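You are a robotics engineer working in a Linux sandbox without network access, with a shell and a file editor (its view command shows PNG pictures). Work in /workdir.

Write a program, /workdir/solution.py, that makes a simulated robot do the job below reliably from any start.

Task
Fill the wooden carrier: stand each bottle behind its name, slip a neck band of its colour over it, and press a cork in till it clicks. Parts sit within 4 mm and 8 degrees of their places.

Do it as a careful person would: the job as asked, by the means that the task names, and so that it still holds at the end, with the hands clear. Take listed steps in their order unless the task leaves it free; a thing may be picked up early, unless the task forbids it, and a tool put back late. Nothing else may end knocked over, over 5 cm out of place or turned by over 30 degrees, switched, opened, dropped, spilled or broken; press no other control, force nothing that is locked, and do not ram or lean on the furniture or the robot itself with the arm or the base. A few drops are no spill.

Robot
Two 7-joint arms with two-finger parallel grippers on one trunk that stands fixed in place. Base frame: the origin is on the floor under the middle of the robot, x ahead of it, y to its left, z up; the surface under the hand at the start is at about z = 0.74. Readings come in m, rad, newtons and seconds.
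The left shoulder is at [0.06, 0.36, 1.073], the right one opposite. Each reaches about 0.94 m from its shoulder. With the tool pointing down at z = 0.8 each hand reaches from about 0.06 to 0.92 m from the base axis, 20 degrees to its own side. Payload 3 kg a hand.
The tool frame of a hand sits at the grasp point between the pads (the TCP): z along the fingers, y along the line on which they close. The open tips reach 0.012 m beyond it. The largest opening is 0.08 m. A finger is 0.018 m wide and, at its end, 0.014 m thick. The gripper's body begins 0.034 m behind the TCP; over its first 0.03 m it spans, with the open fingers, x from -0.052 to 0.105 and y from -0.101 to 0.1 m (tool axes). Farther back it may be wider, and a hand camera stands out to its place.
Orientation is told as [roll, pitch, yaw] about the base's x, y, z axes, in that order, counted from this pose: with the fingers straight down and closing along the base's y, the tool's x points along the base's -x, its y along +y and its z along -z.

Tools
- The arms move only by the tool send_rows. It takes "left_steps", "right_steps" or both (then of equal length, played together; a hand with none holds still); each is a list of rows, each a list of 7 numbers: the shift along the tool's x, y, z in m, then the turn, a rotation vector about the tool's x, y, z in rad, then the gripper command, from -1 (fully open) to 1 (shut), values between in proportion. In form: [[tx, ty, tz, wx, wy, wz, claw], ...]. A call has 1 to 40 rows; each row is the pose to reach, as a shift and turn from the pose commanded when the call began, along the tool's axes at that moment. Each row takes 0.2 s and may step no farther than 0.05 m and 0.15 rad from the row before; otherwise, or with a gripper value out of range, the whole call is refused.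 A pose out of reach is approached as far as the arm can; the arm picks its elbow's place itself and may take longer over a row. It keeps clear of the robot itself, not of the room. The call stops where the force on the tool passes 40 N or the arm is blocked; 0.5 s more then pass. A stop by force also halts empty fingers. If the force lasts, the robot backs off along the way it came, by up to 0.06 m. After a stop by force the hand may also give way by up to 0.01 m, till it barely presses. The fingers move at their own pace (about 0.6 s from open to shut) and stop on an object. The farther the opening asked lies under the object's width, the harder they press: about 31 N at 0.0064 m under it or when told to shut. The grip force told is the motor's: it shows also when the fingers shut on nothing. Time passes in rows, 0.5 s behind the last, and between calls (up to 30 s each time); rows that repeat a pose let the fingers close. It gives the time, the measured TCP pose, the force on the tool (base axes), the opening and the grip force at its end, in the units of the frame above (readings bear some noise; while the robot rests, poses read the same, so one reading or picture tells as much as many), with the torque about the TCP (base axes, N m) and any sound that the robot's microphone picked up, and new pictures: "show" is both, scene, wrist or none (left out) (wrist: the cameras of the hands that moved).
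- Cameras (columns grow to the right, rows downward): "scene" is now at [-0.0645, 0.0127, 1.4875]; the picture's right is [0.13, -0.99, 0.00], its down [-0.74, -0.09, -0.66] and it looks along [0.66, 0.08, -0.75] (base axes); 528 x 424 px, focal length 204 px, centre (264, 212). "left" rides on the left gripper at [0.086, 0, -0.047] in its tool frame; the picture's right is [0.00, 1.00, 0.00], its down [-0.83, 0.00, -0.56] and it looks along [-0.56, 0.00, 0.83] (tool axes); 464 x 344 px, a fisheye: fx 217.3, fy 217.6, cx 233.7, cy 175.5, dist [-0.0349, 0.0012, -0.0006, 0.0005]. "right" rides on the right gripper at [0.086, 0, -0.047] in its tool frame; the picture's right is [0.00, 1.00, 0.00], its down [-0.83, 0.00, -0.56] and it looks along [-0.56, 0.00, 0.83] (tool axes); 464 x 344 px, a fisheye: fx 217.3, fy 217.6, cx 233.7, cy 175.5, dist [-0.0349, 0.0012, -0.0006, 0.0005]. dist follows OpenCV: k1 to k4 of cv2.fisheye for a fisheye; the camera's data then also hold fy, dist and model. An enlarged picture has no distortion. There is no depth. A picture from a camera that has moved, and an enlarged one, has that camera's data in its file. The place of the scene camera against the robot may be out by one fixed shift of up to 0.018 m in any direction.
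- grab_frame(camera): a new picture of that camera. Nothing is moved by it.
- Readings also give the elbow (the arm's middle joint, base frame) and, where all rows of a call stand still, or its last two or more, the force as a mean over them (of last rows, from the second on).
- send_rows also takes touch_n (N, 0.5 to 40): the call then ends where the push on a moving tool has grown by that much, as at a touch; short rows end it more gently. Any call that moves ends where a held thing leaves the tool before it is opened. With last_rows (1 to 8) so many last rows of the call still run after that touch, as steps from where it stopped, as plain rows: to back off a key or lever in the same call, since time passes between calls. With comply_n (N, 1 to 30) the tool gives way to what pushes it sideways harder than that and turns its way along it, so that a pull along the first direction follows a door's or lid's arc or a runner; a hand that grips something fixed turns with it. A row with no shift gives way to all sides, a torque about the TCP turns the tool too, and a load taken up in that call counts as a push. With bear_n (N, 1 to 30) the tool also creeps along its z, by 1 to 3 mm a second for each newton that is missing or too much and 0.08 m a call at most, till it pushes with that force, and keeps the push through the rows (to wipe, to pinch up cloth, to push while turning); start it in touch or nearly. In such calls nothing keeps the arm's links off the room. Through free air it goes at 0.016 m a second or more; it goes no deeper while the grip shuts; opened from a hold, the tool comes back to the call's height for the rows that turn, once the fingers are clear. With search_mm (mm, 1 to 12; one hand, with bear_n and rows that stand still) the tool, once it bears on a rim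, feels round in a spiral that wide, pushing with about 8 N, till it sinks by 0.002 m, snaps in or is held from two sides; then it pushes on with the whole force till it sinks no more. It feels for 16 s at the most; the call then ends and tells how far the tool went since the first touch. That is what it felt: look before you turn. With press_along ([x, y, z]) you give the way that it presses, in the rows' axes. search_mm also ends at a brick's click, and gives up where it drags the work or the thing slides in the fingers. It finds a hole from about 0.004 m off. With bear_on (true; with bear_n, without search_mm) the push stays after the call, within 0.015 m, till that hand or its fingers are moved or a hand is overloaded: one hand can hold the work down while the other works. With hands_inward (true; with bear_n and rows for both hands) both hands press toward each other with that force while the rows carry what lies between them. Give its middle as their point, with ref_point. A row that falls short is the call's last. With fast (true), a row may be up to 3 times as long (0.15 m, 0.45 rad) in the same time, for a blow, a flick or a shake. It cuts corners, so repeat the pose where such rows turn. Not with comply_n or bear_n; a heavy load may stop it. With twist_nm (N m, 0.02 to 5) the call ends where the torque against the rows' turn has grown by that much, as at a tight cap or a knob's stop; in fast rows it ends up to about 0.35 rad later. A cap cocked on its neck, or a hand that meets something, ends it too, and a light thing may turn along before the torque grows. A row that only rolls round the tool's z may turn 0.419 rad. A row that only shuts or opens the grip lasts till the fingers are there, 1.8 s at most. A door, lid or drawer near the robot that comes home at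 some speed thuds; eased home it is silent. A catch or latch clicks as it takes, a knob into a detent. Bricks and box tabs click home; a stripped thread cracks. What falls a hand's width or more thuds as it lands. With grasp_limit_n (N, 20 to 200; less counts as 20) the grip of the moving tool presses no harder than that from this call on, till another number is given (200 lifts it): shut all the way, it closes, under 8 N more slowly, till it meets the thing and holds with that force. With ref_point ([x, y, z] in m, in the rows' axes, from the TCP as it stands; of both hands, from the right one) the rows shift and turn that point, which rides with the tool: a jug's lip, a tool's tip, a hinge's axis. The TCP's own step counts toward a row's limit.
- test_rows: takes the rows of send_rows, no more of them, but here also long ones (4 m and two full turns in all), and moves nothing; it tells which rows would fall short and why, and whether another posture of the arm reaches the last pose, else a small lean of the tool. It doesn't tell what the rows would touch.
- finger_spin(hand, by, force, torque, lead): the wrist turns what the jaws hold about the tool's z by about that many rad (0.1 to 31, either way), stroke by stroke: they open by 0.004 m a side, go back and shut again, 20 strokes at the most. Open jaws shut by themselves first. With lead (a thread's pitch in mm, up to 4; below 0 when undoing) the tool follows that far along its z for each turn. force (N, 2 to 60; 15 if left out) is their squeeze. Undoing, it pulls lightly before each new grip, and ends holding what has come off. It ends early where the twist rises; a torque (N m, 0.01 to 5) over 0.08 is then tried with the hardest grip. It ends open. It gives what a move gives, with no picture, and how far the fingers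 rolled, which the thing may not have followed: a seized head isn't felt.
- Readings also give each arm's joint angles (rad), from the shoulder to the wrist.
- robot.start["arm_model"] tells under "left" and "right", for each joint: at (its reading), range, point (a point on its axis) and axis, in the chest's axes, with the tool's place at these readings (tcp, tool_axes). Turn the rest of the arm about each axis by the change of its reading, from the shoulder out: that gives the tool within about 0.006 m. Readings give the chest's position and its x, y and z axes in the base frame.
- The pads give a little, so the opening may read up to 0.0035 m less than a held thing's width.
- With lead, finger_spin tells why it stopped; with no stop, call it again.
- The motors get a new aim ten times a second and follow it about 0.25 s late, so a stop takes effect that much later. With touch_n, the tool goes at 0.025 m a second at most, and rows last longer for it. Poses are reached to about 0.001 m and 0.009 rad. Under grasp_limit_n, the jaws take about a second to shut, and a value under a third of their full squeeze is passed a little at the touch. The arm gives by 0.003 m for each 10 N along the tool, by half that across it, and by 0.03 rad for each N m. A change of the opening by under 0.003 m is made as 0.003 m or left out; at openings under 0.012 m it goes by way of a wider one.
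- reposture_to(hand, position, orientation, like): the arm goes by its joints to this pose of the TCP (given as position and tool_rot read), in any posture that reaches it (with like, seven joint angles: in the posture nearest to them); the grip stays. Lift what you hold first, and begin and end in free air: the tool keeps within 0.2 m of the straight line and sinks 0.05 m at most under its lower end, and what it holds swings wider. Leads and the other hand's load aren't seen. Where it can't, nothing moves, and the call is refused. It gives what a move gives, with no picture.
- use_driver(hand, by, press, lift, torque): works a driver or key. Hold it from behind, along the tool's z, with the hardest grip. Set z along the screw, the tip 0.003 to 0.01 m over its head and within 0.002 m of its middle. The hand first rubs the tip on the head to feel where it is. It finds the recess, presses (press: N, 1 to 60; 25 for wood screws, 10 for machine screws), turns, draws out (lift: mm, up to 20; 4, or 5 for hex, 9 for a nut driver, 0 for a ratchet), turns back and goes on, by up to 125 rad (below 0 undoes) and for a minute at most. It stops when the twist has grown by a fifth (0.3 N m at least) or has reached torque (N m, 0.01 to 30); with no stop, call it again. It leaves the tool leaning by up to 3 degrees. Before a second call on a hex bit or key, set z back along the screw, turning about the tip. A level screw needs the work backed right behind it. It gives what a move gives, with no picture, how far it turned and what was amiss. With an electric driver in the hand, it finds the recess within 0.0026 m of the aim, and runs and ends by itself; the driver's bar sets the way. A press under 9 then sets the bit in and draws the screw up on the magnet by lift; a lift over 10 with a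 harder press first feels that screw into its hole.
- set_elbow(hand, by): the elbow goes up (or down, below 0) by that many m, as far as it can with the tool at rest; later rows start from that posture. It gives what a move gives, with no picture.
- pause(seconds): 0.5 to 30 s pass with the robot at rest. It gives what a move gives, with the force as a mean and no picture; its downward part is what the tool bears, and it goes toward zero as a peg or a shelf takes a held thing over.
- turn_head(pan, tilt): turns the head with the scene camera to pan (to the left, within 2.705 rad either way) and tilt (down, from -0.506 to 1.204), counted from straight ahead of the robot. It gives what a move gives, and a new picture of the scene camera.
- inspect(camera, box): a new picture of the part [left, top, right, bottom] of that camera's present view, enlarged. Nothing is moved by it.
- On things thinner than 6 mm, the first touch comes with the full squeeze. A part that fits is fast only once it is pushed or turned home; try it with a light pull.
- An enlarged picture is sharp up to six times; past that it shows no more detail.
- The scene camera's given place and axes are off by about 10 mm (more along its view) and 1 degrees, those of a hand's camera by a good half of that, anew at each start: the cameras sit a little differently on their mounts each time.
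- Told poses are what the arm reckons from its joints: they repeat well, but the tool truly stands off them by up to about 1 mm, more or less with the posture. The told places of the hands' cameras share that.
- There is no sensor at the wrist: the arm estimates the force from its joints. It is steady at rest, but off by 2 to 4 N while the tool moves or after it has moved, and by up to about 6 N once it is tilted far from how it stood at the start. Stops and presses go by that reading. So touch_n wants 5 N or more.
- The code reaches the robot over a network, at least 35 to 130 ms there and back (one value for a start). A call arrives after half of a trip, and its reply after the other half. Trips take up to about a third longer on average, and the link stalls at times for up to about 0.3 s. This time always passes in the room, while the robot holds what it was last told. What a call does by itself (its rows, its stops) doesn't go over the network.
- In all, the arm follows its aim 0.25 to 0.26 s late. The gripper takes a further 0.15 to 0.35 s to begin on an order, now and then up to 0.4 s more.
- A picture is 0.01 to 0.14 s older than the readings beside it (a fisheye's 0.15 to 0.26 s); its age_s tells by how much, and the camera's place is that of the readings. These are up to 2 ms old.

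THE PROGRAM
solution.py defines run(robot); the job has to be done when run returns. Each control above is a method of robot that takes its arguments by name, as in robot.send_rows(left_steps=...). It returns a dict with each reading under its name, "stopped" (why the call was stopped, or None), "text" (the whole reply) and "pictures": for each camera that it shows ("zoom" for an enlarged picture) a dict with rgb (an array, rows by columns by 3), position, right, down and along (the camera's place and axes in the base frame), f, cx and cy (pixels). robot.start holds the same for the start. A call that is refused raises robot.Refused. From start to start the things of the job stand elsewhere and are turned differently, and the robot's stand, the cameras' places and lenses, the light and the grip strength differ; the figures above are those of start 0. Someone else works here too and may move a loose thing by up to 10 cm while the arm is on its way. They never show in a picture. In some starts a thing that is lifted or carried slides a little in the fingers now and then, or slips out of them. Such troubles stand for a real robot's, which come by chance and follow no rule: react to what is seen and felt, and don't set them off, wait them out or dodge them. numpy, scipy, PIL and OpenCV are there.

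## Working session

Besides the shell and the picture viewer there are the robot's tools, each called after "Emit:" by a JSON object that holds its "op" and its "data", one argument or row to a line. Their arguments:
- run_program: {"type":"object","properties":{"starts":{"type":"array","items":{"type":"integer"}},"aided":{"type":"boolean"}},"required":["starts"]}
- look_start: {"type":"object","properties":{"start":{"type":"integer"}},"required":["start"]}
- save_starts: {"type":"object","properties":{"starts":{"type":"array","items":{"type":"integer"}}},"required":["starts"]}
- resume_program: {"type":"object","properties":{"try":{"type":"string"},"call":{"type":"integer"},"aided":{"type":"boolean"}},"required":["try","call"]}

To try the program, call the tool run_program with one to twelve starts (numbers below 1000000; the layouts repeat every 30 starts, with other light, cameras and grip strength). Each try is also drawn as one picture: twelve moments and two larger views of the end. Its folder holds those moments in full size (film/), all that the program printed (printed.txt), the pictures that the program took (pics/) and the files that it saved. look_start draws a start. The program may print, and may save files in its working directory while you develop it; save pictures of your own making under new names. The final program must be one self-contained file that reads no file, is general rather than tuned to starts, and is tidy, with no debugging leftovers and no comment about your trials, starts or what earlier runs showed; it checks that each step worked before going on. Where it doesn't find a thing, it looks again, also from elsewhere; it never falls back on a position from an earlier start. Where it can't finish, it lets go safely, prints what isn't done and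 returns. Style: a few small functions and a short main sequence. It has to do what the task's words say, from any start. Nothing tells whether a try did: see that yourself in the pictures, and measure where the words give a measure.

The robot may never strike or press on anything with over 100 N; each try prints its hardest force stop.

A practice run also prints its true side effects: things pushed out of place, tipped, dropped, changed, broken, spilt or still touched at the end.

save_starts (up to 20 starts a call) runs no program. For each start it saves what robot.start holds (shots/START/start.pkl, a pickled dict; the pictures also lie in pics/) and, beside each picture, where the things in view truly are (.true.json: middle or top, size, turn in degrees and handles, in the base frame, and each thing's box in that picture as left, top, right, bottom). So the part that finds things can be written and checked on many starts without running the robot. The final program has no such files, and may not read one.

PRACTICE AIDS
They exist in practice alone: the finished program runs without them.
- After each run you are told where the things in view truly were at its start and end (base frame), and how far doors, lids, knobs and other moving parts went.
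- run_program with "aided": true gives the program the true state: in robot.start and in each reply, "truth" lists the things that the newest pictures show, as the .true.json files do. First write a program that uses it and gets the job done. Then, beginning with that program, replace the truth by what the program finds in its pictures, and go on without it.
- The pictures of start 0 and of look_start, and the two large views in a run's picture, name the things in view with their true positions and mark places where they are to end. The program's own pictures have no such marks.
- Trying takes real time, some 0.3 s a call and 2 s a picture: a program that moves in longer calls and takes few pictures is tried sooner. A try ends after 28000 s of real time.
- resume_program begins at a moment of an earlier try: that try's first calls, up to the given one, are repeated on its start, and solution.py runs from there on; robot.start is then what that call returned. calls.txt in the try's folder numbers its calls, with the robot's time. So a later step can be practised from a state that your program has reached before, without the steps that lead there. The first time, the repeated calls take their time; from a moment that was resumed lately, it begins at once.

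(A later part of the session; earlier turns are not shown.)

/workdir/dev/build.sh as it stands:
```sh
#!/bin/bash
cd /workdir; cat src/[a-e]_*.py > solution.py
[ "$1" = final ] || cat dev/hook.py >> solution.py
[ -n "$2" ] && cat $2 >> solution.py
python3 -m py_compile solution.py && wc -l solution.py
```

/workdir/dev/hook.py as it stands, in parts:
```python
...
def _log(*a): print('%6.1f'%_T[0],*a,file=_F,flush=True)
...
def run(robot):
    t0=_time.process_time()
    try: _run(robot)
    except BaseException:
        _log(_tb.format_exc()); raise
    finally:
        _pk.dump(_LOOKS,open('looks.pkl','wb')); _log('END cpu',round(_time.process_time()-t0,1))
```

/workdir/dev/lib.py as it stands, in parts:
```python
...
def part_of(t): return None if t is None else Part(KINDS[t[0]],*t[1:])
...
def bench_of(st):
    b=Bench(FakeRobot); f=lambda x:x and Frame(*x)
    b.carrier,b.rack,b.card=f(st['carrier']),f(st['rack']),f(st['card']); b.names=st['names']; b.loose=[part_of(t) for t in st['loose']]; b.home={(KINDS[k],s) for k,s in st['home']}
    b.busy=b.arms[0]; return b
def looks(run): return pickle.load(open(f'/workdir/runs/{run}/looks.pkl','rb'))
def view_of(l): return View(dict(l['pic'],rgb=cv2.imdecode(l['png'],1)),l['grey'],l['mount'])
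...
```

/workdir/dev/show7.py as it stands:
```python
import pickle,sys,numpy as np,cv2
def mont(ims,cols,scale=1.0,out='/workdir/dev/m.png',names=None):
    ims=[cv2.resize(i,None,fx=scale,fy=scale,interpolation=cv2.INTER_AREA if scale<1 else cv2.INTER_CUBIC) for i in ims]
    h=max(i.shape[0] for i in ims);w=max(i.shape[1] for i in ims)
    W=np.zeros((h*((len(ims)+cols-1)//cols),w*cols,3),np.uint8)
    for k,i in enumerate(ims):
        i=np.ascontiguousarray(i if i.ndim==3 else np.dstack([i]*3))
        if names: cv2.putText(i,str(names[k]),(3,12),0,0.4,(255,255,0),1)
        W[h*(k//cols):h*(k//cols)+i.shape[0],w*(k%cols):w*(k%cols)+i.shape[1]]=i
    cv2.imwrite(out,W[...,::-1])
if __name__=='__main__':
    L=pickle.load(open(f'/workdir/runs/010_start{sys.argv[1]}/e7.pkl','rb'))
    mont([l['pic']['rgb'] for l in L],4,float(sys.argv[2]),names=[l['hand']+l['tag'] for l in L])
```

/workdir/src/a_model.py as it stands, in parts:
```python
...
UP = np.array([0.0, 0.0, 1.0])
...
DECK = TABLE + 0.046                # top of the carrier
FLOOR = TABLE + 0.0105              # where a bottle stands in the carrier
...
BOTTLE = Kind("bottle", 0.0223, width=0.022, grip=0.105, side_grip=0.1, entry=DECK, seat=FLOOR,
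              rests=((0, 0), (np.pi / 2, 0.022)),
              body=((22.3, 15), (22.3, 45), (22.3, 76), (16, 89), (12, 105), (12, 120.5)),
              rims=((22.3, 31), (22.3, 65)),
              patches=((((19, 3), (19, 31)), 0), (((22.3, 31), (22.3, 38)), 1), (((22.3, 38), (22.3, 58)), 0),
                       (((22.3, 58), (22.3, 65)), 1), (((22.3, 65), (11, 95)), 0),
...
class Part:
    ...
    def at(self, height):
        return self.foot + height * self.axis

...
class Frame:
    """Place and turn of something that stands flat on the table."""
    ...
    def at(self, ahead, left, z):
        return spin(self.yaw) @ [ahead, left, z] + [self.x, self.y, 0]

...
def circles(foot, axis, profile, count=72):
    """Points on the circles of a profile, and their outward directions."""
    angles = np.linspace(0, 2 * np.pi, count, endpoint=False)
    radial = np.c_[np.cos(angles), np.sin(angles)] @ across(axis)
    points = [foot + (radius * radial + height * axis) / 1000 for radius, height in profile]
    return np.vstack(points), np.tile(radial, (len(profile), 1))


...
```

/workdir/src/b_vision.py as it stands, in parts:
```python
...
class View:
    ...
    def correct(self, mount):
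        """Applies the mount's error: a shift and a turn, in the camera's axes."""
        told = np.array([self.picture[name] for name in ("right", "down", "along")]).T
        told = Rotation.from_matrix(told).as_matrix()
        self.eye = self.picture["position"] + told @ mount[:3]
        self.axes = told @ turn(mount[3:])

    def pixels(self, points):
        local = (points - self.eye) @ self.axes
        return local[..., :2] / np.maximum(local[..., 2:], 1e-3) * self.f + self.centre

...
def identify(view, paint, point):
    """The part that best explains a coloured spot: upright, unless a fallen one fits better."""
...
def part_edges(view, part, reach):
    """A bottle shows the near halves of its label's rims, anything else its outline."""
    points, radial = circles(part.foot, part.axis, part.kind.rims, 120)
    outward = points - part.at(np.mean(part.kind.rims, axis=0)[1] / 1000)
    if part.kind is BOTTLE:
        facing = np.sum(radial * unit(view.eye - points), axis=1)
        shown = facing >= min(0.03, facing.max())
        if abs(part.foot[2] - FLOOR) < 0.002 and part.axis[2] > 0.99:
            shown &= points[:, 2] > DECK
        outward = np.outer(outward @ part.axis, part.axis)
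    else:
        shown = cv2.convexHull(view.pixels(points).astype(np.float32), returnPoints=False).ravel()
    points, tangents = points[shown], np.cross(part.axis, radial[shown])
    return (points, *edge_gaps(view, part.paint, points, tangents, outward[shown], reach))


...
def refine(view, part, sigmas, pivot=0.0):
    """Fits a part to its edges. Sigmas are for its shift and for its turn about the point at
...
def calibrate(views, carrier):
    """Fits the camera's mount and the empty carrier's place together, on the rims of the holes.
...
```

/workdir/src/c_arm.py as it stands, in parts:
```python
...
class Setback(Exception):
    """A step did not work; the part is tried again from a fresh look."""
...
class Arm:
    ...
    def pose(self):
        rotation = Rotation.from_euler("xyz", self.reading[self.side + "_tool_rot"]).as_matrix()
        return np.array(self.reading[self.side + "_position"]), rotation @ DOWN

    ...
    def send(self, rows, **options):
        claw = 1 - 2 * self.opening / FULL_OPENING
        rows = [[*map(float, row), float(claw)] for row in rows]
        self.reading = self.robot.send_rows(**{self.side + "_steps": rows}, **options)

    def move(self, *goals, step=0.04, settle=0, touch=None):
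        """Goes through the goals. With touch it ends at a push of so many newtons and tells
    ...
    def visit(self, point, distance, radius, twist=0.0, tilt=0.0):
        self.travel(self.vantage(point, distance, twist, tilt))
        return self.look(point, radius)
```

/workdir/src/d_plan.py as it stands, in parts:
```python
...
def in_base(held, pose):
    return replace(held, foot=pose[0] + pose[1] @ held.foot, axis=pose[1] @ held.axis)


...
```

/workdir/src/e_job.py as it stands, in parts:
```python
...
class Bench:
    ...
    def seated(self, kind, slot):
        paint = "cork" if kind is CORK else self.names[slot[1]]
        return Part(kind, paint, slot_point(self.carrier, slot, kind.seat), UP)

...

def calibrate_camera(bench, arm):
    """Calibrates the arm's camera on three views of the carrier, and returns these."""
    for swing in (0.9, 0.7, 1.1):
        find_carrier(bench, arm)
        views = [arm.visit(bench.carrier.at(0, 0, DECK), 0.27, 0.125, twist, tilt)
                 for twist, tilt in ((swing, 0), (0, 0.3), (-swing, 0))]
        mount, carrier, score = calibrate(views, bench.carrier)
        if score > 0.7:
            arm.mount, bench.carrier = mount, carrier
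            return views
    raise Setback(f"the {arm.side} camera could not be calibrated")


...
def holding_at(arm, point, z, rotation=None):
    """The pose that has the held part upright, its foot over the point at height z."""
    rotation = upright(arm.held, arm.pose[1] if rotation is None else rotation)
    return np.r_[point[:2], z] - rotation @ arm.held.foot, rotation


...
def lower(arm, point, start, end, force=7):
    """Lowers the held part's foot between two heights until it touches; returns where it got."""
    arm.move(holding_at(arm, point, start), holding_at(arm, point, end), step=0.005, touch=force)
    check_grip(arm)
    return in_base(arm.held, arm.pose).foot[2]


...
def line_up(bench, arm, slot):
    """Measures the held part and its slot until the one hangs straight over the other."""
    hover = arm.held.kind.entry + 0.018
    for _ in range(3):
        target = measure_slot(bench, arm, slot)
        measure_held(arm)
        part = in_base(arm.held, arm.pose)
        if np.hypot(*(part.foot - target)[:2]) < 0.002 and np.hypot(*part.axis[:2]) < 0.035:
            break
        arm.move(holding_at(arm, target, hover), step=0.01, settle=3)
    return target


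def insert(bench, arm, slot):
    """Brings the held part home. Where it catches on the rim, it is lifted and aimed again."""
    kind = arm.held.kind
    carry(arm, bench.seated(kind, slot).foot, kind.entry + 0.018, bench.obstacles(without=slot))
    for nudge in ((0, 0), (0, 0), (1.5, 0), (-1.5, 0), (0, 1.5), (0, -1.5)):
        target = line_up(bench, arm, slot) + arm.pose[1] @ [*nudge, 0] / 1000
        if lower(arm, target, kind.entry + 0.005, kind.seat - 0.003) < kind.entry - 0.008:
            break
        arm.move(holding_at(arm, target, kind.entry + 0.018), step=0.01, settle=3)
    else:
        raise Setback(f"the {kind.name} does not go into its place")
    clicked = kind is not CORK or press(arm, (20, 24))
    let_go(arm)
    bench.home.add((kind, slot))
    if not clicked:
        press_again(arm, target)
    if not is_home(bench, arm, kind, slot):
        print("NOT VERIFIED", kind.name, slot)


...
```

```bash
cd /workdir; python3 - <<'E'
p='dev/hook.py'; s=open(p).read()
s=s.replace("        _log(_tb.format_exc()); raise","        _log(_tb.format_exc()); print('CRASH',_tb.format_exc().splitlines()[-1][:150])")
open(p,'w').write(s)
E
awk '/BRING/{n++} n>=5' runs/013_start10/log.txt | cut -c1-170 | grep -v '^  File\|^    ' | head -90
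```

```text
 164.7 === BRING bottle (-0.5, 0)
 164.7 plan (-0.5, 0) cost 0.26 left bottle/yellow foot[845.5, 367.5, 740.0] ax[0.0, 0.0, 1.0] s0.74 tw-1 tl-0 True
 168.4  #91 l visit 15 [779.8, 367.6, 1010.2] tw-1 tl-4 F [-0.5, 1.1, 0.8] w 0.0378 
 168.4  #92 look 38 ['visit', 'confirm']
 168.4 plan (-0.5, 0) cost 0.22 left bottle/yellow foot[844.8, 369.0, 740.0] ax[0.0, 0.0, 1.0] s0.66 tw-1 tl-0 True
 171.6  #93 l take 11 [844.7, 368.9, 885.1] tw-1 tl-0 F [-1.4, -0.4, 2.7] w 0.0378 
 171.6  #94 look 39 ['take', 'bring']
 171.6 seen bottle/yellow foot[844.7, 369.4, 740.0] ax[-0.0, 0.0, 1.0] s0.76
 174.5  #95 l take 11 [845.5, 369.2, 845.0] tw-1 tl0 F [-1.0, 1.2, 3.0] w 0.0378 
 175.7  #96 l set_fingers 1 [845.4, 369.3, 844.8] tw-1 tl0 F [-1.0, 1.3, 3.1] w 0.0218 
 180.2  #97 l carry 20 [658.1, 188.6, 909.8] tw-6 tl0 F [-0.8, 0.0, -2.5] w 0.0218 
 180.2  #98 look 40 ['measure_slot', 'line_up']
 180.2 track [-0.4, 0.1, 2.3] 0.49
 180.2  #99 look 41 ['measure_held', 'line_up']
 180.2 refine measure_held bottle/yellow foot[1.0, -0.3, 105.1] ax[-0.1, 0.1, -1.0] s0.95 d [-0.3, -0.3, 0.1]
 183.9  #100 l lower 13 [657.0, 189.8, 856.3] tw-6 tl-0 F [0.0, 1.5, -0.2] w 0.0218 TOUCH
 183.9 LOWERED bottle over seat 0.7 off [-0.9, 0.5]
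 185.1  #101 l set_fingers 1 [657.2, 189.8, 856.4] tw-6 tl-0 F [0.0, 1.5, 2.0] w 0.0378 
 186.6  #102 l rise 5 [656.9, 189.7, 895.7] tw-6 tl-0 F [0.4, 1.4, 0.8] w 0.0378 
 186.6  #103 look 42 ['is_home', 'insert']
 186.6 refine is_home bottle/yellow foot[655.9, 189.9, 750.5] ax[-0.0, 0.0, 1.0] s0.98 d [-0.5, 0.4, -0.0]
 186.6 === BRING bottle (-0.5, 1)
 186.6 plan (-0.5, 1) cost 0.06 left bottle/red foot[703.5, 475.2, 740.0] ax[0.0, 0.0, 1.0] s0.80 tw-3 tl-0 True
 190.3  #104 l visit 15 [637.1, 466.3, 1010.1] tw-3 tl-5 F [-1.2, -0.6, 0.0] w 0.0378 
 190.3  #105 look 43 ['visit', 'confirm']
 190.3 plan (-0.5, 1) cost 0.06 left bottle/red foot[703.8, 476.6, 740.0] ax[0.0, -0.0, 1.0] s0.78 tw-3 tl-0 True
 193.3  #106 l take 11 [704.4, 477.2, 885.3] tw-3 tl0 F [0.0, 0.7, 0.9] w 0.0378 
 193.3  #107 look 44 ['take', 'bring']
 193.3 seen bottle/red foot[703.7, 477.2, 740.0] ax[-0.0, 0.0, 1.0] s0.82
 196.2  #108 l take 11 [703.8, 477.6, 845.4] tw-3 tl0 F [0.8, 0.6, 2.2] w 0.0378 
 197.4  #109 l set_fingers 1 [703.9, 477.6, 845.5] tw-3 tl0 F [0.8, 0.6, 2.2] w 0.0218 
 201.8  #110 l carry 19 [653.9, 257.1, 908.6] tw2 tl-0 F [-1.6, 1.9, -1.8] w 0.0218 
 201.8  #111 look 45 ['measure_slot', 'line_up']
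 201.8 track [0.0, 0.6, 4.2] 0.48
 201.8  #112 look 46 ['measure_held', 'line_up']
 201.8 refine measure_held bottle/red foot[0.3, -0.5, 105.4] ax[-0.1, 0.2, -1.0] s0.92 d [-0.2, -0.5, 0.0]
 205.4  #113 l lower 13 [653.7, 257.6, 856.7] tw2 tl-0 F [-0.4, 1.0, -0.1] w 0.0218 TOUCH
 205.4 LOWERED bottle over seat 0.8 off [0.3, -0.4]
 206.6  #114 l set_fingers 1 [653.9, 257.5, 856.8] tw2 tl-0 F [-0.5, 1.0, 2.2] w 0.0378 
 208.1  #115 l rise 5 [652.8, 257.5, 896.7] tw2 tl-0 F [-0.5, 0.2, 1.9] w 0.0378 
 208.1  #116 look 47 ['is_home', 'insert']
 208.1 refine is_home bottle/red foot[652.9, 257.4, 750.5] ax[0.0, -0.0, 1.0] s0.92 d [0.2, -0.5, 0.0]
 208.1 === BRING band (0.5, -1)
 208.1 plan (0.5, -1) cost 0.22 left band/green foot[533.8, 327.5, 740.0] ax[-0.0, -0.0, 1.0] s0.91 tw-4 tl-0 True
 211.4  #117 l visit 13 [467.9, 336.0, 956.1] tw-4 tl-4 F [0.7, 1.8, 0.2] w 0.0488 
 211.4  #118 look 48 ['visit', 'confirm']
 211.4 plan (0.5, -1) cost 0.22 left band/green foot[533.5, 329.3, 740.0] ax[-0.0, 0.0, 1.0] s0.91 tw-4 tl-0 True
 214.8  #119 l take 12 [533.6, 329.0, 795.9] tw-4 tl-0 F [-0.9, 1.1, 3.2] w 0.0488 
 214.8  #120 look 49 ['take', 'bring']
 214.8 seen band/green foot[562.0, 345.7, 740.0] ax[0.0, 0.0, 1.0] s0.01
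 214.8 SETBACK the band is not where it was
 215.8  #121 l set_fingers 1 [533.6, 329.0, 795.9] tw-4 tl-0 F [-0.9, 1.1, 3.2] w 0.0488 
 217.2  #122 l rise 4 [533.0, 329.0, 926.0] tw-4 tl-0 F [-0.7, 0.3, -0.5] w 0.0488 
 217.2 plan (0.5, -1) cost 0.22 left band/green foot[533.5, 329.3, 740.0] ax[-0.0, 0.0, 1.0] s0.91 tw-4 tl-0 True
 219.6  #123 l visit 9 [468.1, 338.0, 956.2] tw-5 tl-4 F [0.9, 0.9, 1.4] w 0.0488 
 219.6  #124 look 50 ['visit', 'confirm']
 219.6 SETBACK the band is not where it was
 220.7  #125 l set_fingers 1 [468.1, 338.0, 956.2] tw-5 tl-4 F [1.0, 0.9, 1.5] w 0.0488 
 221.5  #126 l rise 1 [468.1, 338.0, 956.2] tw-5 tl-4 F [0.9, 0.9, 1.4] w 0.0488 
 221.5 plan (0.5, -1) cost 0.32 left band/green foot[597.5, 375.6, 740.0] ax[-0.0, -0.0, 1.0] s0.87 tw-24 tl-0 True
 224.2  #127 l visit 10 [536.0, 400.7, 956.8] tw-27 tl-5 F [-0.4, 0.3, -0.1] w 0.0488 
 224.2  #128 look 51 ['visit', 'confirm']
 224.2 plan (0.5, -1) cost 0.32 left band/green foot[598.3, 376.2, 740.0] ax[-0.0, 0.0, 1.0] s0.91 tw-24 tl-0 True
 227.4  #129 l take 12 [598.1, 375.9, 796.5] tw-25 tl0 F [-0.5, 0.9, 1.0] w 0.0488 
 227.4  #130 look 52 ['take', 'bring']
 227.4 seen band/green foot[597.6, 377.7, 740.0] ax[-0.0, 0.0, 1.0] s0.91
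 230.3  #131 l take 11 [597.5, 377.6, 755.7] tw-24 tl0 F [-0.6, 0.4, 2.4] w 0.0488 
 232.0  #132 l set_fingers 1 [597.4, 377.6, 755.5] tw-24 tl0 F [-0.6, 0.4, 2.3] w 0.0326 
 236.4  #133 l carry 19 [728.0, 125.8, 904.0] tw-11 tl0 F [-0.2, 0.4, 1.2] w 0.0326 
 236.4  #134 look 53 ['measure_slot', 'line_up']
 236.4 track [0.7, -0.5, 1.8] 0.61
 236.4 refine measure_slot bottle/green foot[728.9, 125.6, 750.5] ax[-0.0, 0.0, 1.0] s0.58 d [-0.1, 0.1, -0.0]
 236.4  #135 look 54 ['measure_held', 'line_up']
 236.4 refine measure_held band/green foot[-0.2, -0.2, 16.2] ax[-0.7, 0.0, -1.0] s0.98 d [-0.2, -0.2, 0.5]
 238.6  #136 l lower 13 [728.7, 125.7, 887.4] tw-11 tl0 F [-0.8, 0.5, 2.7] w 0.0326 TOUCH
 238.6 LOWERED band over seat 32.2 off [0.0, -0.2]
 240.2  #137 l insert 5 [728.9, 126.1, 904.9] tw-11 tl1 F [-1.1, 0.7, -1.2] w 0.0326 
 240.2  #138 look 55 ['measure_slot', 'line_up']
 240.2 Traceback (most recent call last):
cv2.error: OpenCV(4.12.0) /io/opencv/modules/imgproc/src/imgwarp.cpp:1703: error: (-215:Assertion failed) !_map1.empty() in function 'remap'


 240.2 END cpu 17.8
```

```bash
cd /workdir; for s in 1 2 3; do grep -A30 'BRING band' runs/013_start$s/log.txt | grep 'refine\|LOWER\|track' | cut -c1-150; done; cat dev/v4.py; cd dev; python3 v4.py 3 1.0 013_start10:52,53,54,55 013_start1:$(grep -c ' look ' ../runs/013_start1/log.txt | awk '{print $1-1","$1-2}'); head -c 600 ../shots/0/pics/*left.true.json
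```

```text
    carrier, score = track_carrier(view, bench)
    carrier, score = track_carrier(view, bench)
    carrier, score = track_carrier(view, bench)
from lib import *
# usage: run:idx ...
ims=[];names=[]
for a in sys.argv[3:]:
    run,idx=a.split(':'); L=looks(run)
    for i in map(int,idx.split(',')):
        l=L[i]; v=view_of(l); im=v.picture['rgb'].copy()
        if l['who'][0] in('visit','take'):
            for p in find_parts(v): draw(v,p,im)
        ims.append(im); names.append('%s:%d %s'%(run,i,l['who'][0]))
mont(ims,int(sys.argv[1]),float(sys.argv[2]),names=names)
{"time_s": 0.0, "things": [{"name": "wooden carrier", "centre": [0.732, 0.094, 0.767], "size": [0.236, 0.156, 0.055], "yaw": -85.0, "tilt": 0, "foot_top_z": [0.74, 0.795], "box": [69, 105, 198, 201]}, {"name": "cherry cordial bottle", "centre": [0.705, 0.353, 0.8], "size": [0.044, 0.044, 0.121], "yaw": -68.0, "tilt": 0, "foot_top_z": [0.74, 0.861], "box": [255, 125, 285, 176]}, {"name": "neck band", "centre": [0.601, -0.054, 0.748], "size": [0.034, 0.034, 0.016], "yaw": -67.0, "tilt": 0, "foot_top_z": [0.74, 0.756], "box": [59, 89, 78, 110]}, {"name": "cherry cordial bottle", "centre": [0.568,
```

View /workdir/dev/m.png

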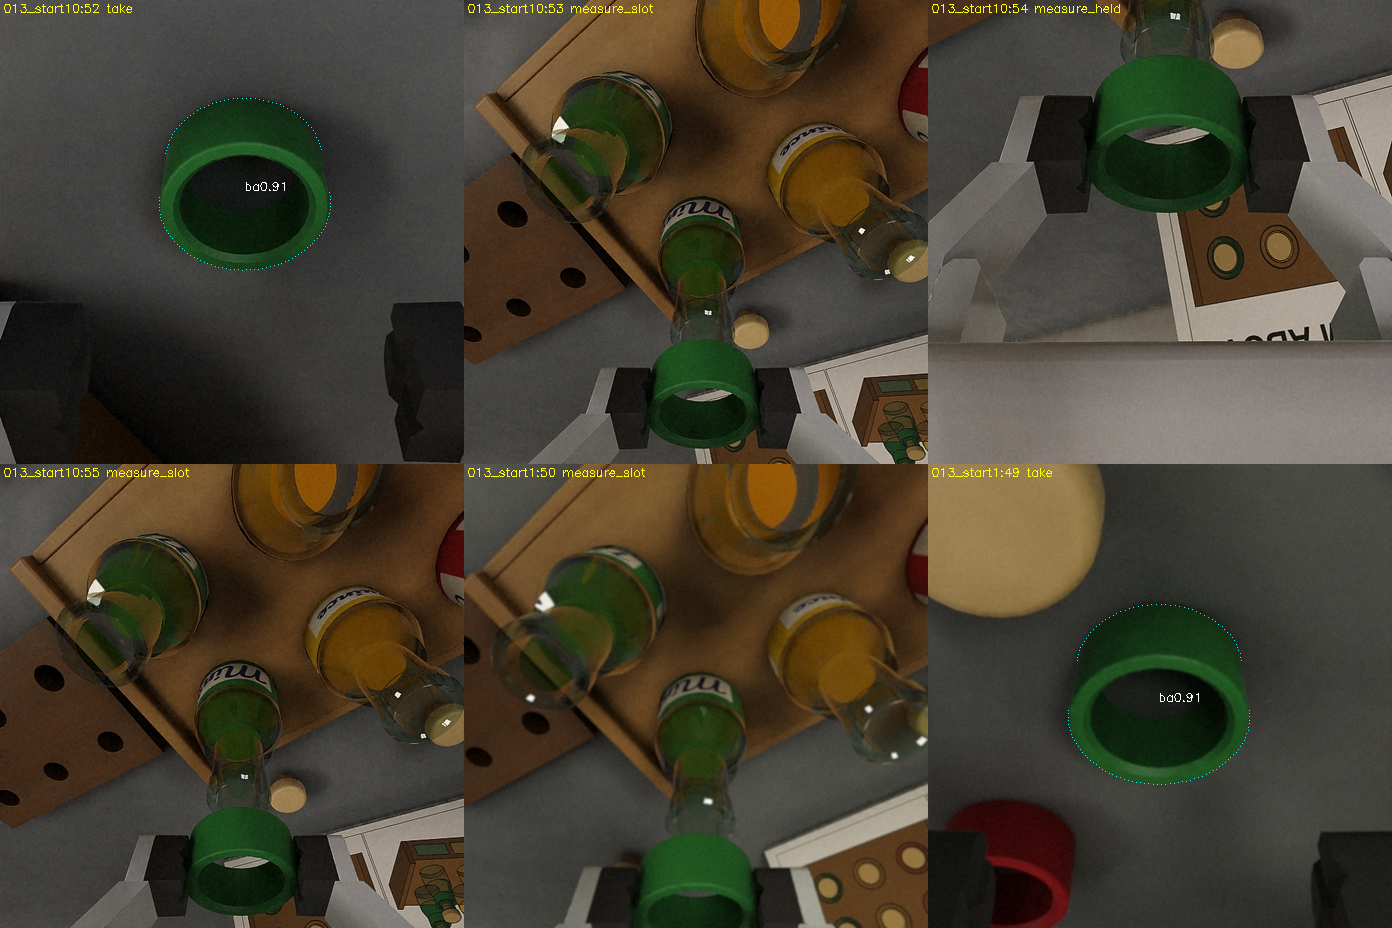

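```bash
cd /workdir; ls runs/013_start10; for s in 1 2 3 10; do echo == $s; grep 'is_home bottle\|measure_held bottle\|LOWERED\|calib ' runs/013_start$s/log.txt | cut -c8-130 | sed 's/refine //; s/ax\[-*0.0, -*0.0, 1.0\]//' | paste - - - | cut -c1-260| tail -6; done; tail -3 runs/013_start10/printed.txt
```

```text
calls.txt
film
film.png
log.txt
looks.pkl
pics
printed.txt
solution.py
survey.pkl
== 1
measure_held bottle/green foot[-0.7, -0.6, 105.3] ax[0.2, 0.2, -1.0] s0.92 d [0.2, -0.2, 0.1]	LOWERED bottle over seat 0.1 off [0.6, 0.2]	is_home bottle/green foot[707.9, 28.2, 750.5]  s0.84 d [0.7, 0.3, 0.0]
measure_held bottle/yellow foot[0.5, -0.2, 104.4] ax[-0.4, 0.1, -1.0] s0.95 d [0.3, -0.2, 0.1]	LOWERED bottle over seat 0.6 off [0.7, -0.3]	is_home bottle/yellow foot[702.0, 95.1, 750.5]  s0.92 d [-0.1, -0.4, 0.0]
measure_held bottle/red foot[1.0, 0.3, 105.1] ax[-0.3, -0.1, -1.0] s0.95 d [0.7, 0.3, 0.2]	LOWERED bottle over seat 0.5 off [-0.0, -0.5]	is_home bottle/red foot[697.4, 162.8, 750.5]  s0.92 d [0.4, -0.6, 0.0]
measure_held bottle/green foot[0.1, -0.1, 104.7] ax[0.0, 0.0, -1.0] s0.97 d [0.2, -0.1, 0.2]	LOWERED bottle over seat 0.4 off [0.5, -0.9]	is_home bottle/green foot[639.6, 21.6, 750.5]  s0.88 d [0.1, -0.7, 0.0]
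measure_held bottle/yellow foot[-0.5, -0.5, 104.8] ax[0.0, 0.2, -1.0] s0.95 d [-0.1, -0.5, -0.2]	LOWERED bottle over seat 0.4 off [1.3, 0.1]	is_home bottle/yellow foot[635.7, 90.1, 750.5]  s0.92 d [0.9, -0.0, 0.0]
measure_held bottle/red foot[-0.1, 0.2, 104.6] ax[-0.0, -0.1, -1.0] s0.95 d [0.4, 0.2, 0.1]	LOWERED bottle over seat 0.4 off [0.7, 0.8]	is_home bottle/red foot[629.7, 157.7, 750.5]  s0.90 d [0.0, 0.6, -0.0]
== 2
LOWERED bottle over seat 0.5 off [1.1, 0.8]	is_home bottle/green foot[678.6, 132.8, 750.5]  s0.88 d [0.4, 0.4, 0.0]	measure_held bottle/yellow foot[-0.1, -0.4, 105.6] ax[0.2, 0.2, -1.0] s0.95 d [0.3, -0.4, 0.1]
LOWERED bottle over seat -0.0 off [0.9, -0.8]	is_home bottle/yellow foot[678.7, 200.1, 750.5]  s0.88 d [0.6, -0.6, 0.0]	measure_held bottle/red foot[2.0, 0.7, 105.6] ax[-0.4, -0.3, -1.0] s0.93 d [1.4, 0.7, 0.8]
LOWERED bottle over seat 2.2 off [-0.5, 0.6]	is_home bottle/red foot[678.9, 268.7, 750.5]  s0.81 d [0.9, -0.1, 0.0]	measure_held bottle/green foot[-0.4, -0.5, 105.2] ax[0.2, 0.2, -1.0] s0.97 d [-0.0, -0.5, 0.2]
LOWERED bottle over seat 0.6 off [-0.2, 0.0]	is_home bottle/green foot[609.8, 132.4, 750.5]  s0.88 d [-0.2, -0.0, -0.0]	measure_held bottle/yellow foot[-0.2, -0.3, 105.0] ax[0.1, 0.1, -1.0] s0.95 d [-0.1, -0.3, -0.0]
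LOWERED bottle over seat 0.0 off [-0.2, -0.4]	is_home bottle/yellow foot[609.5, 200.0, 750.5]  s0.90 d [-0.8, -0.2, -0.0]	measure_held bottle/red foot[0.3, -0.2, 105.0] ax[0.0, 0.1, -1.0] s0.94 d [0.3, -0.2, 0.3]
LOWERED bottle over seat 0.3 off [0.8, -0.3]	is_home bottle/red foot[610.8, 268.2, 750.5]  s0.85 d [0.9, -0.1, 0.0]	
== 3
LOWERED bottle over seat 0.1 off [0.7, -0.5]	is_home bottle/green foot[685.1, 80.7, 750.5]  s0.88 d [-0.1, -0.1, -0.0]	measure_held bottle/yellow foot[0.0, 1.3, 104.8] ax[0.1, -0.5, -1.0] s0.96 d [0.1, 1.3, 0.3]
LOWERED bottle over seat 0.5 off [0.4, 0.2]	is_home bottle/yellow foot[684.6, 149.1, 750.5]  s0.88 d [0.4, 0.0, 0.0]	measure_held bottle/red foot[0.9, 0.5, 104.9] ax[-0.2, -0.2, -1.0] s0.96 d [-0.1, 0.5, 0.1]
LOWERED bottle over seat 0.9 off [0.9, 0.5]	is_home bottle/red foot[683.9, 217.2, 750.5]  s0.92 d [0.8, 0.2, 0.0]	measure_held bottle/green foot[0.3, 0.5, 105.8] ax[-0.0, -0.1, -1.0] s0.97 d [0.3, 0.5, 0.3]
LOWERED bottle over seat 0.2 off [1.0, 0.1]	is_home bottle/green foot[618.1, 79.6, 750.5]  s0.90 d [1.2, -0.2, 0.0]	measure_held bottle/yellow foot[1.0, 0.7, 105.2] ax[-0.2, -0.2, -1.0] s0.95 d [0.1, 0.7, 0.1]
LOWERED bottle over seat 0.6 off [0.3, -0.3]	is_home bottle/yellow foot[616.7, 147.3, 750.5]  s0.92 d [0.2, -0.5, 0.0]	measure_held bottle/red foot[0.7, 0.3, 104.8] ax[-0.1, -0.1, -1.0] s0.97 d [0.1, 0.3, 0.2]
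LOWERED bottle over seat 0.4 off [-0.1, -0.8]	is_home bottle/red foot[615.9, 214.4, 750.5]  s0.92 d [0.1, -0.9, 0.0]	
== 10
measure_held bottle/yellow foot[-0.1, 0.6, 104.7] ax[-0.1, -0.2, -1.0] s0.94 d [-0.1, 0.6, 0.0]	LOWERED bottle over seat -0.0 off [0.5, 0.5]	is_home bottle/yellow foot[724.7, 193.8, 750.5]  s0.92 d [0.1, 0.2, -0.0]
measure_held bottle/red foot[0.3, -0.3, 105.1] ax[0.2, 0.1, -1.0] s0.93 d [0.0, -0.3, 0.2]	LOWERED bottle over seat 0.2 off [1.4, 0.1]	is_home bottle/red foot[721.9, 261.6, 750.5]  s0.92 d [1.0, 0.1, 0.0]
measure_held bottle/green foot[-0.9, 0.1, 105.1] ax[0.5, -0.1, -1.0] s0.95 d [-0.4, 0.1, 0.0]	LOWERED bottle over seat 0.6 off [0.2, -0.4]	is_home bottle/green foot[660.1, 121.7, 750.5]  s0.91 d [-0.0, 0.1, -0.0]
measure_held bottle/yellow foot[1.0, -0.3, 105.1] ax[-0.1, 0.1, -1.0] s0.95 d [-0.3, -0.3, 0.1]	LOWERED bottle over seat 0.7 off [-0.9, 0.5]	is_home bottle/yellow foot[655.9, 189.9, 750.5]  s0.98 d [-0.5, 0.4, -0.0]
measure_held bottle/red foot[0.3, -0.5, 105.4] ax[-0.1, 0.2, -1.0] s0.92 d [-0.2, -0.5, 0.0]	LOWERED bottle over seat 0.8 off [0.3, -0.4]	is_home bottle/red foot[652.9, 257.4, 750.5]  s0.92 d [0.2, -0.5, 0.0]
LOWERED band over seat 32.2 off [0.0, -0.2]		
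           ~~~~~~~~~^^^^^^^^^^^^^^^^^^^^^^^^^^^^^^^^^^^^^^^^^^^^^^^^^^^^^^^^^^^^^^^^^^^^^^^
cv2.error: OpenCV(4.12.0) /io/opencv/modules/imgproc/src/imgwarp.cpp:1703: error: (-215:Assertion failed) !_map1.empty() in function 'remap'
```

```bash
cd /workdir; for s in 1 2 3; do echo == $s; grep -A14 'BRING band' runs/013_start$s/log.txt | grep 'seen\|take 1\|set_f\|carry' | cut -c8-130 | tail -4; done; grep -A14 'BRING bottle (0.5, -1' runs/013_start10/log.txt | tail -3| cut -c1-130;  grep -A20 'BRING bottle (0.5, -1' runs/013_start10/log.txt | tail -6| cut -c1-130; cat > dev/v5.py <<'E'
from lib import *
L=looks('013_start10'); ims=[]
for i in (53,55):
    l=L[i]; v=view_of(l); b=bench_of(l['state']); im=cv2.resize(v.picture['rgb'],None,fx=3,fy=3,interpolation=cv2.INTER_CUBIC); im=np.clip(im*1.6,0,255).astype(np.uint8)
    bo=b.seated(BOTTLE,(0.5,-1)); pts=circles(bo.foot,UP,((22.3,35.5),(22.3,65),(12.1,120.5),(12.1,114),(11,100)),60)[0]
    h=in_base(part_of(l['held']),l['pose']); pts=np.vstack([pts,circles(h.foot,h.axis,((16.7,1),(12.7,16)),60)[0]])
    for u in v.pixels(pts): cv2.circle(im,tuple(np.round(u*3+1).astype(int).tolist()),1,(0,255,255),-1)
    ims.append(im[520:,400:1000])
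mont(ims,2,1)
E
cd dev; python3 v5.py
```

```text
== 1
seen band/green foot[460.2, 29.1, 740.0] ax[0.0, -0.0, 1.0] s0.91
 #121 l take 10 [460.8, 28.5, 756.4] tw2 tl0 F [1.1, -0.2, 2.6] w 0.0488 
 #122 l set_fingers 1 [461.0, 28.3, 756.4] tw2 tl-0 F [0.2, 0.5, 0.5] w 0.0326 
 #123 l carry 18 [708.4, 27.2, 904.3] tw-3 tl-0 F [1.4, 0.9, 0.5] w 0.0328 
== 2
seen band/green foot[437.9, 255.1, 740.0] ax[-0.0, 0.0, 1.0] s0.92
 #118 l take 11 [437.9, 254.7, 756.9] tw1 tl0 F [0.6, 2.6, -2.1] w 0.0486 
 #119 l set_fingers 1 [437.8, 254.7, 756.8] tw1 tl0 F [0.5, 2.6, -2.2] w 0.0327 
 #120 l carry 18 [678.4, 132.3, 905.8] tw-10 tl0 F [-0.4, 0.3, -1.6] w 0.0327 
== 3
seen band/green foot[504.7, 236.0, 740.0] ax[-0.0, 0.0, 1.0] s0.92
 #118 l take 11 [504.9, 236.1, 756.1] tw0 tl-0 F [2.1, -1.0, 1.0] w 0.0487 
 #119 l set_fingers 1 [505.0, 235.6, 756.2] tw1 tl-0 F [0.9, -1.6, 0.2] w 0.0321 
 #120 l carry 17 [686.2, 80.6, 904.6] tw-6 tl-0 F [1.7, 1.0, -1.2] w 0.0321 
  93.2  #43 look 18 ['measure_slot', 'line_up']
  93.2 track [0.2, 0.5, -2.1] 0.82
  93.2  #44 look 19 ['measure_held', 'line_up']
  93.2 refine measure_held bottle/green foot[0.1, -0.5, 105.4] ax[0.0, 0.2, -1.0] s0.92 d [0.3, -0.5, 0.1]
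  94.8  #45 l line_up 4 [729.1, 125.4, 909.0] tw-3 tl0 F [-0.7, 1.1, -1.0] w 0.0218 
  94.8  #46 look 20 ['measure_slot', 'line_up']
  94.8 track [0.0, 0.0, -0.2] 0.82
  94.8  #47 look 21 ['measure_held', 'line_up']
  94.8 refine measure_held bottle/green foot[0.0, -0.5, 105.4] ax[0.1, 0.2, -1.0] s0.92 d [-0.1, 0.0, -0.0]
```

View /workdir/dev/m.png

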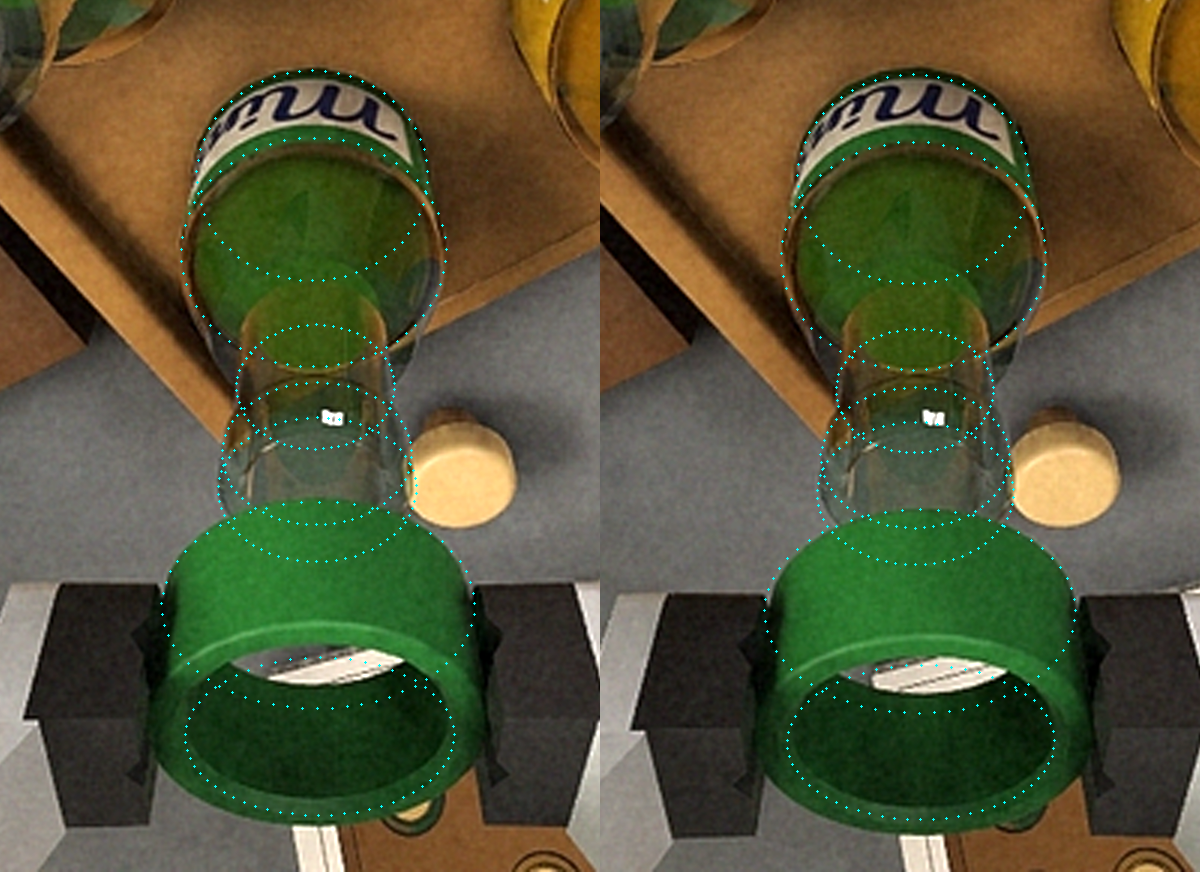

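```bash
cd /workdir/dev; cat > v6.py <<'E'
from lib import *
T={1:(462,28),2:(440,254),3:(506,235)}
for s in (1,2,3,10):
    L=looks('013_start%d'%s); st=L[20]['state']
    cal=[view_of(l) for l in L if l['side']=='left' and 'calibrate_camera'==l['who'][1]]
    near=[view_of(l) for l in L if l['who'][0]=='measure_slot' and not l['state']['home']]
    tk=[l for l in L if l['who'][0]=='take'][-1]; cf=L[L.index(tk)-1] if 0 else [l for l in L if l['who'][1]=='confirm'][-1]
    for name,vs in (('cal',cal),('notilt',cal[::2]),('near',cal+near[:1])):
        m,c,sc=calibrate(vs,Frame(*st['carrier']))
        out=[]
        for l in (cf,tk):
            v=view_of(l); v.correct(m); p=identify(v,'green',l['point']); q=refine(v,p,(.005,.005,.01,1e-6,1e-6,1e-6)); out+=[(p.foot[:2]*1e3).round(1),(q.foot*1e3).round(1)]
        print(s,name,(m*1e3).round(1),(np.array(astuple(c))*1e3).round(1),round(sc,2),*out,T.get(s))
E
python3 v6.py
```

```text
1 cal [ 1.5 -2.   1.4  6.5 -0.3  0.9] [668.4  92.8  74.6] 0.95 [461.1  28.4] [460.1  29.3 742.3] [460.3  29.1] [460.5  28.9 739.7] (462, 28)
1 notilt [ 1.2 -1.9  1.4  6.7  0.6 -0.5] [668.4  92.8  76.1] 0.98 [461.2  28.4] [460.1  29.3 742.3] [460.3  29. ] [460.5  28.8 739.7] (462, 28)
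1 near [ 1.2 -1.9  1.5  7.   0.6  1.4] [668.4  92.8  74.3] 0.85 [461.1  28.4] [460.1  29.3 742.3] [460.2  28.9] [460.5  28.7 739.7] (462, 28)
2 cal [ 5.4  0.5 -7.6  7.9  7.   0.9] [644.3 200.2  -1.8] 0.99 [439.1 254.5] [437.8 255.  742.2] [437.9 255.1] [438.  255.  739.8] (440, 254)
2 notilt [ 5.3  0.8 -7.5  8.4  7.3  1.1] [644.3 200.3  -1.9] 0.98 [439.2 254.5] [437.9 255.  742.2] [438.1 255. ] [438.2 254.9 739.8] (440, 254)
2 near [ 5.   0.9 -7.6  9.1  8.5  0.9] [644.3 200.3  -1.2] 0.91 [439.1 254.6] [437.8 255.1 742.2] [438.1 254.8] [438.1 254.8 739.9] (440, 254)
3 cal [ 5.3 -1.4  0.6  3.5  3.6 -2.7] [650.4 148.1  12.3] 0.99 [506.  235.5] [504.9 235.8 741.8] [504.7 236. ] [504.8 236.  739.9] (506, 235)
3 notilt [ 5.4 -1.1  0.6  4.   3.2 -1.9] [650.4 148.1  11.4] 0.99 [506.1 235.4] [505.  235.8 741.8] [505. 236.] [505. 236. 740.] (506, 235)
3 near [ 4.9 -1.1  0.6  4.4  4.9 -3.1] [650.4 148.2  13. ] 0.89 [506.  235.5] [504.9 235.9 741.7] [504.8 235.8] [504.9 235.8 740. ] (506, 235)
10 cal [-0.5  4.3 -6.1 -7.   5.7  0.3] [690.4 191.3  50.8] 0.99 [598.3 376.2] [597.2 376.7 742.1] [597.6 377.7] [597.5 377.7 740.2] None
10 notilt [-0.3  4.8 -6.1 -6.   4.9  3.6] [690.4 191.2  47.7] 0.99 [598.5 376.1] [597.4 376.7 742. ] [598.1 377.5] [597.9 377.6 740.3] None
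10 near [-1.5  4.4 -6.3 -6.7  9.4 -3.2] [690.4 191.3  55.6] 0.88 [598.4 376.3] [597.2 376.9 742.2] [597.5 377.1] [597.3 377.3 740.3] None
```

```bash
cd /workdir; python3 - <<'E'
p='src/b_vision.py'; s=open(p).read()
s=s.replace('''        shown = facing >= min(0.03, facing.max())
        if abs(part.foot[2] - FLOOR) < 0.002 and part.axis[2] > 0.99:
            shown &= points[:, 2] > DECK
''','''        if abs(part.foot[2] - FLOOR) < 0.002 and part.axis[2] > 0.99:
            facing[points[:, 2] < DECK] = -1
        shown = facing >= min(0.03, facing.max())
''')
open(p,'w').write(s)
p='src/e_job.py'; s=open(p).read()
s=s.replace('''        views = [arm.visit(bench.carrier.at(0, 0, DECK), 0.27, 0.125, twist, tilt)
                 for twist, tilt in ((swing, 0), (0, 0.3), (-swing, 0))]''','''        views = [arm.visit(bench.carrier.at(0, 0, DECK), distance, 0.12, twist)
                 for distance, twist in ((0.27, swing), (0.14, swing), (0.14, -swing), (0.27, -swing))]''')
s=s.replace("on three views","on four views")
a=s.index("    for nudge in ((0, 0)"); b=s.index("    else:\n        raise Setback(f\"the {kind.name} does not go")
s=s[:a]+'''    for _ in range(3):
        target = line_up(bench, arm, slot)
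        if lower(arm, target, kind.entry + 0.005, kind.seat - 0.003) > kind.entry - 0.008:
            arm.send([np.zeros(6)], bear_n=8, search_mm=4, press_along=(-UP @ arm.pose[1]).tolist())
        if in_base(arm.held, arm.pose).foot[2] < kind.entry - 0.008:
            break
        arm.move(holding_at(arm, target, kind.entry + 0.018), step=0.01, settle=3)
'''+s[b:]
open(p,'w').write(s)
p='dev/hook.py'; s=open(p).read()
s=s.replace("l[:110]","l[:250]")
open(p,'w').write(s)
E
dev/build.sh dev
```

```text
1110 solution.py
```

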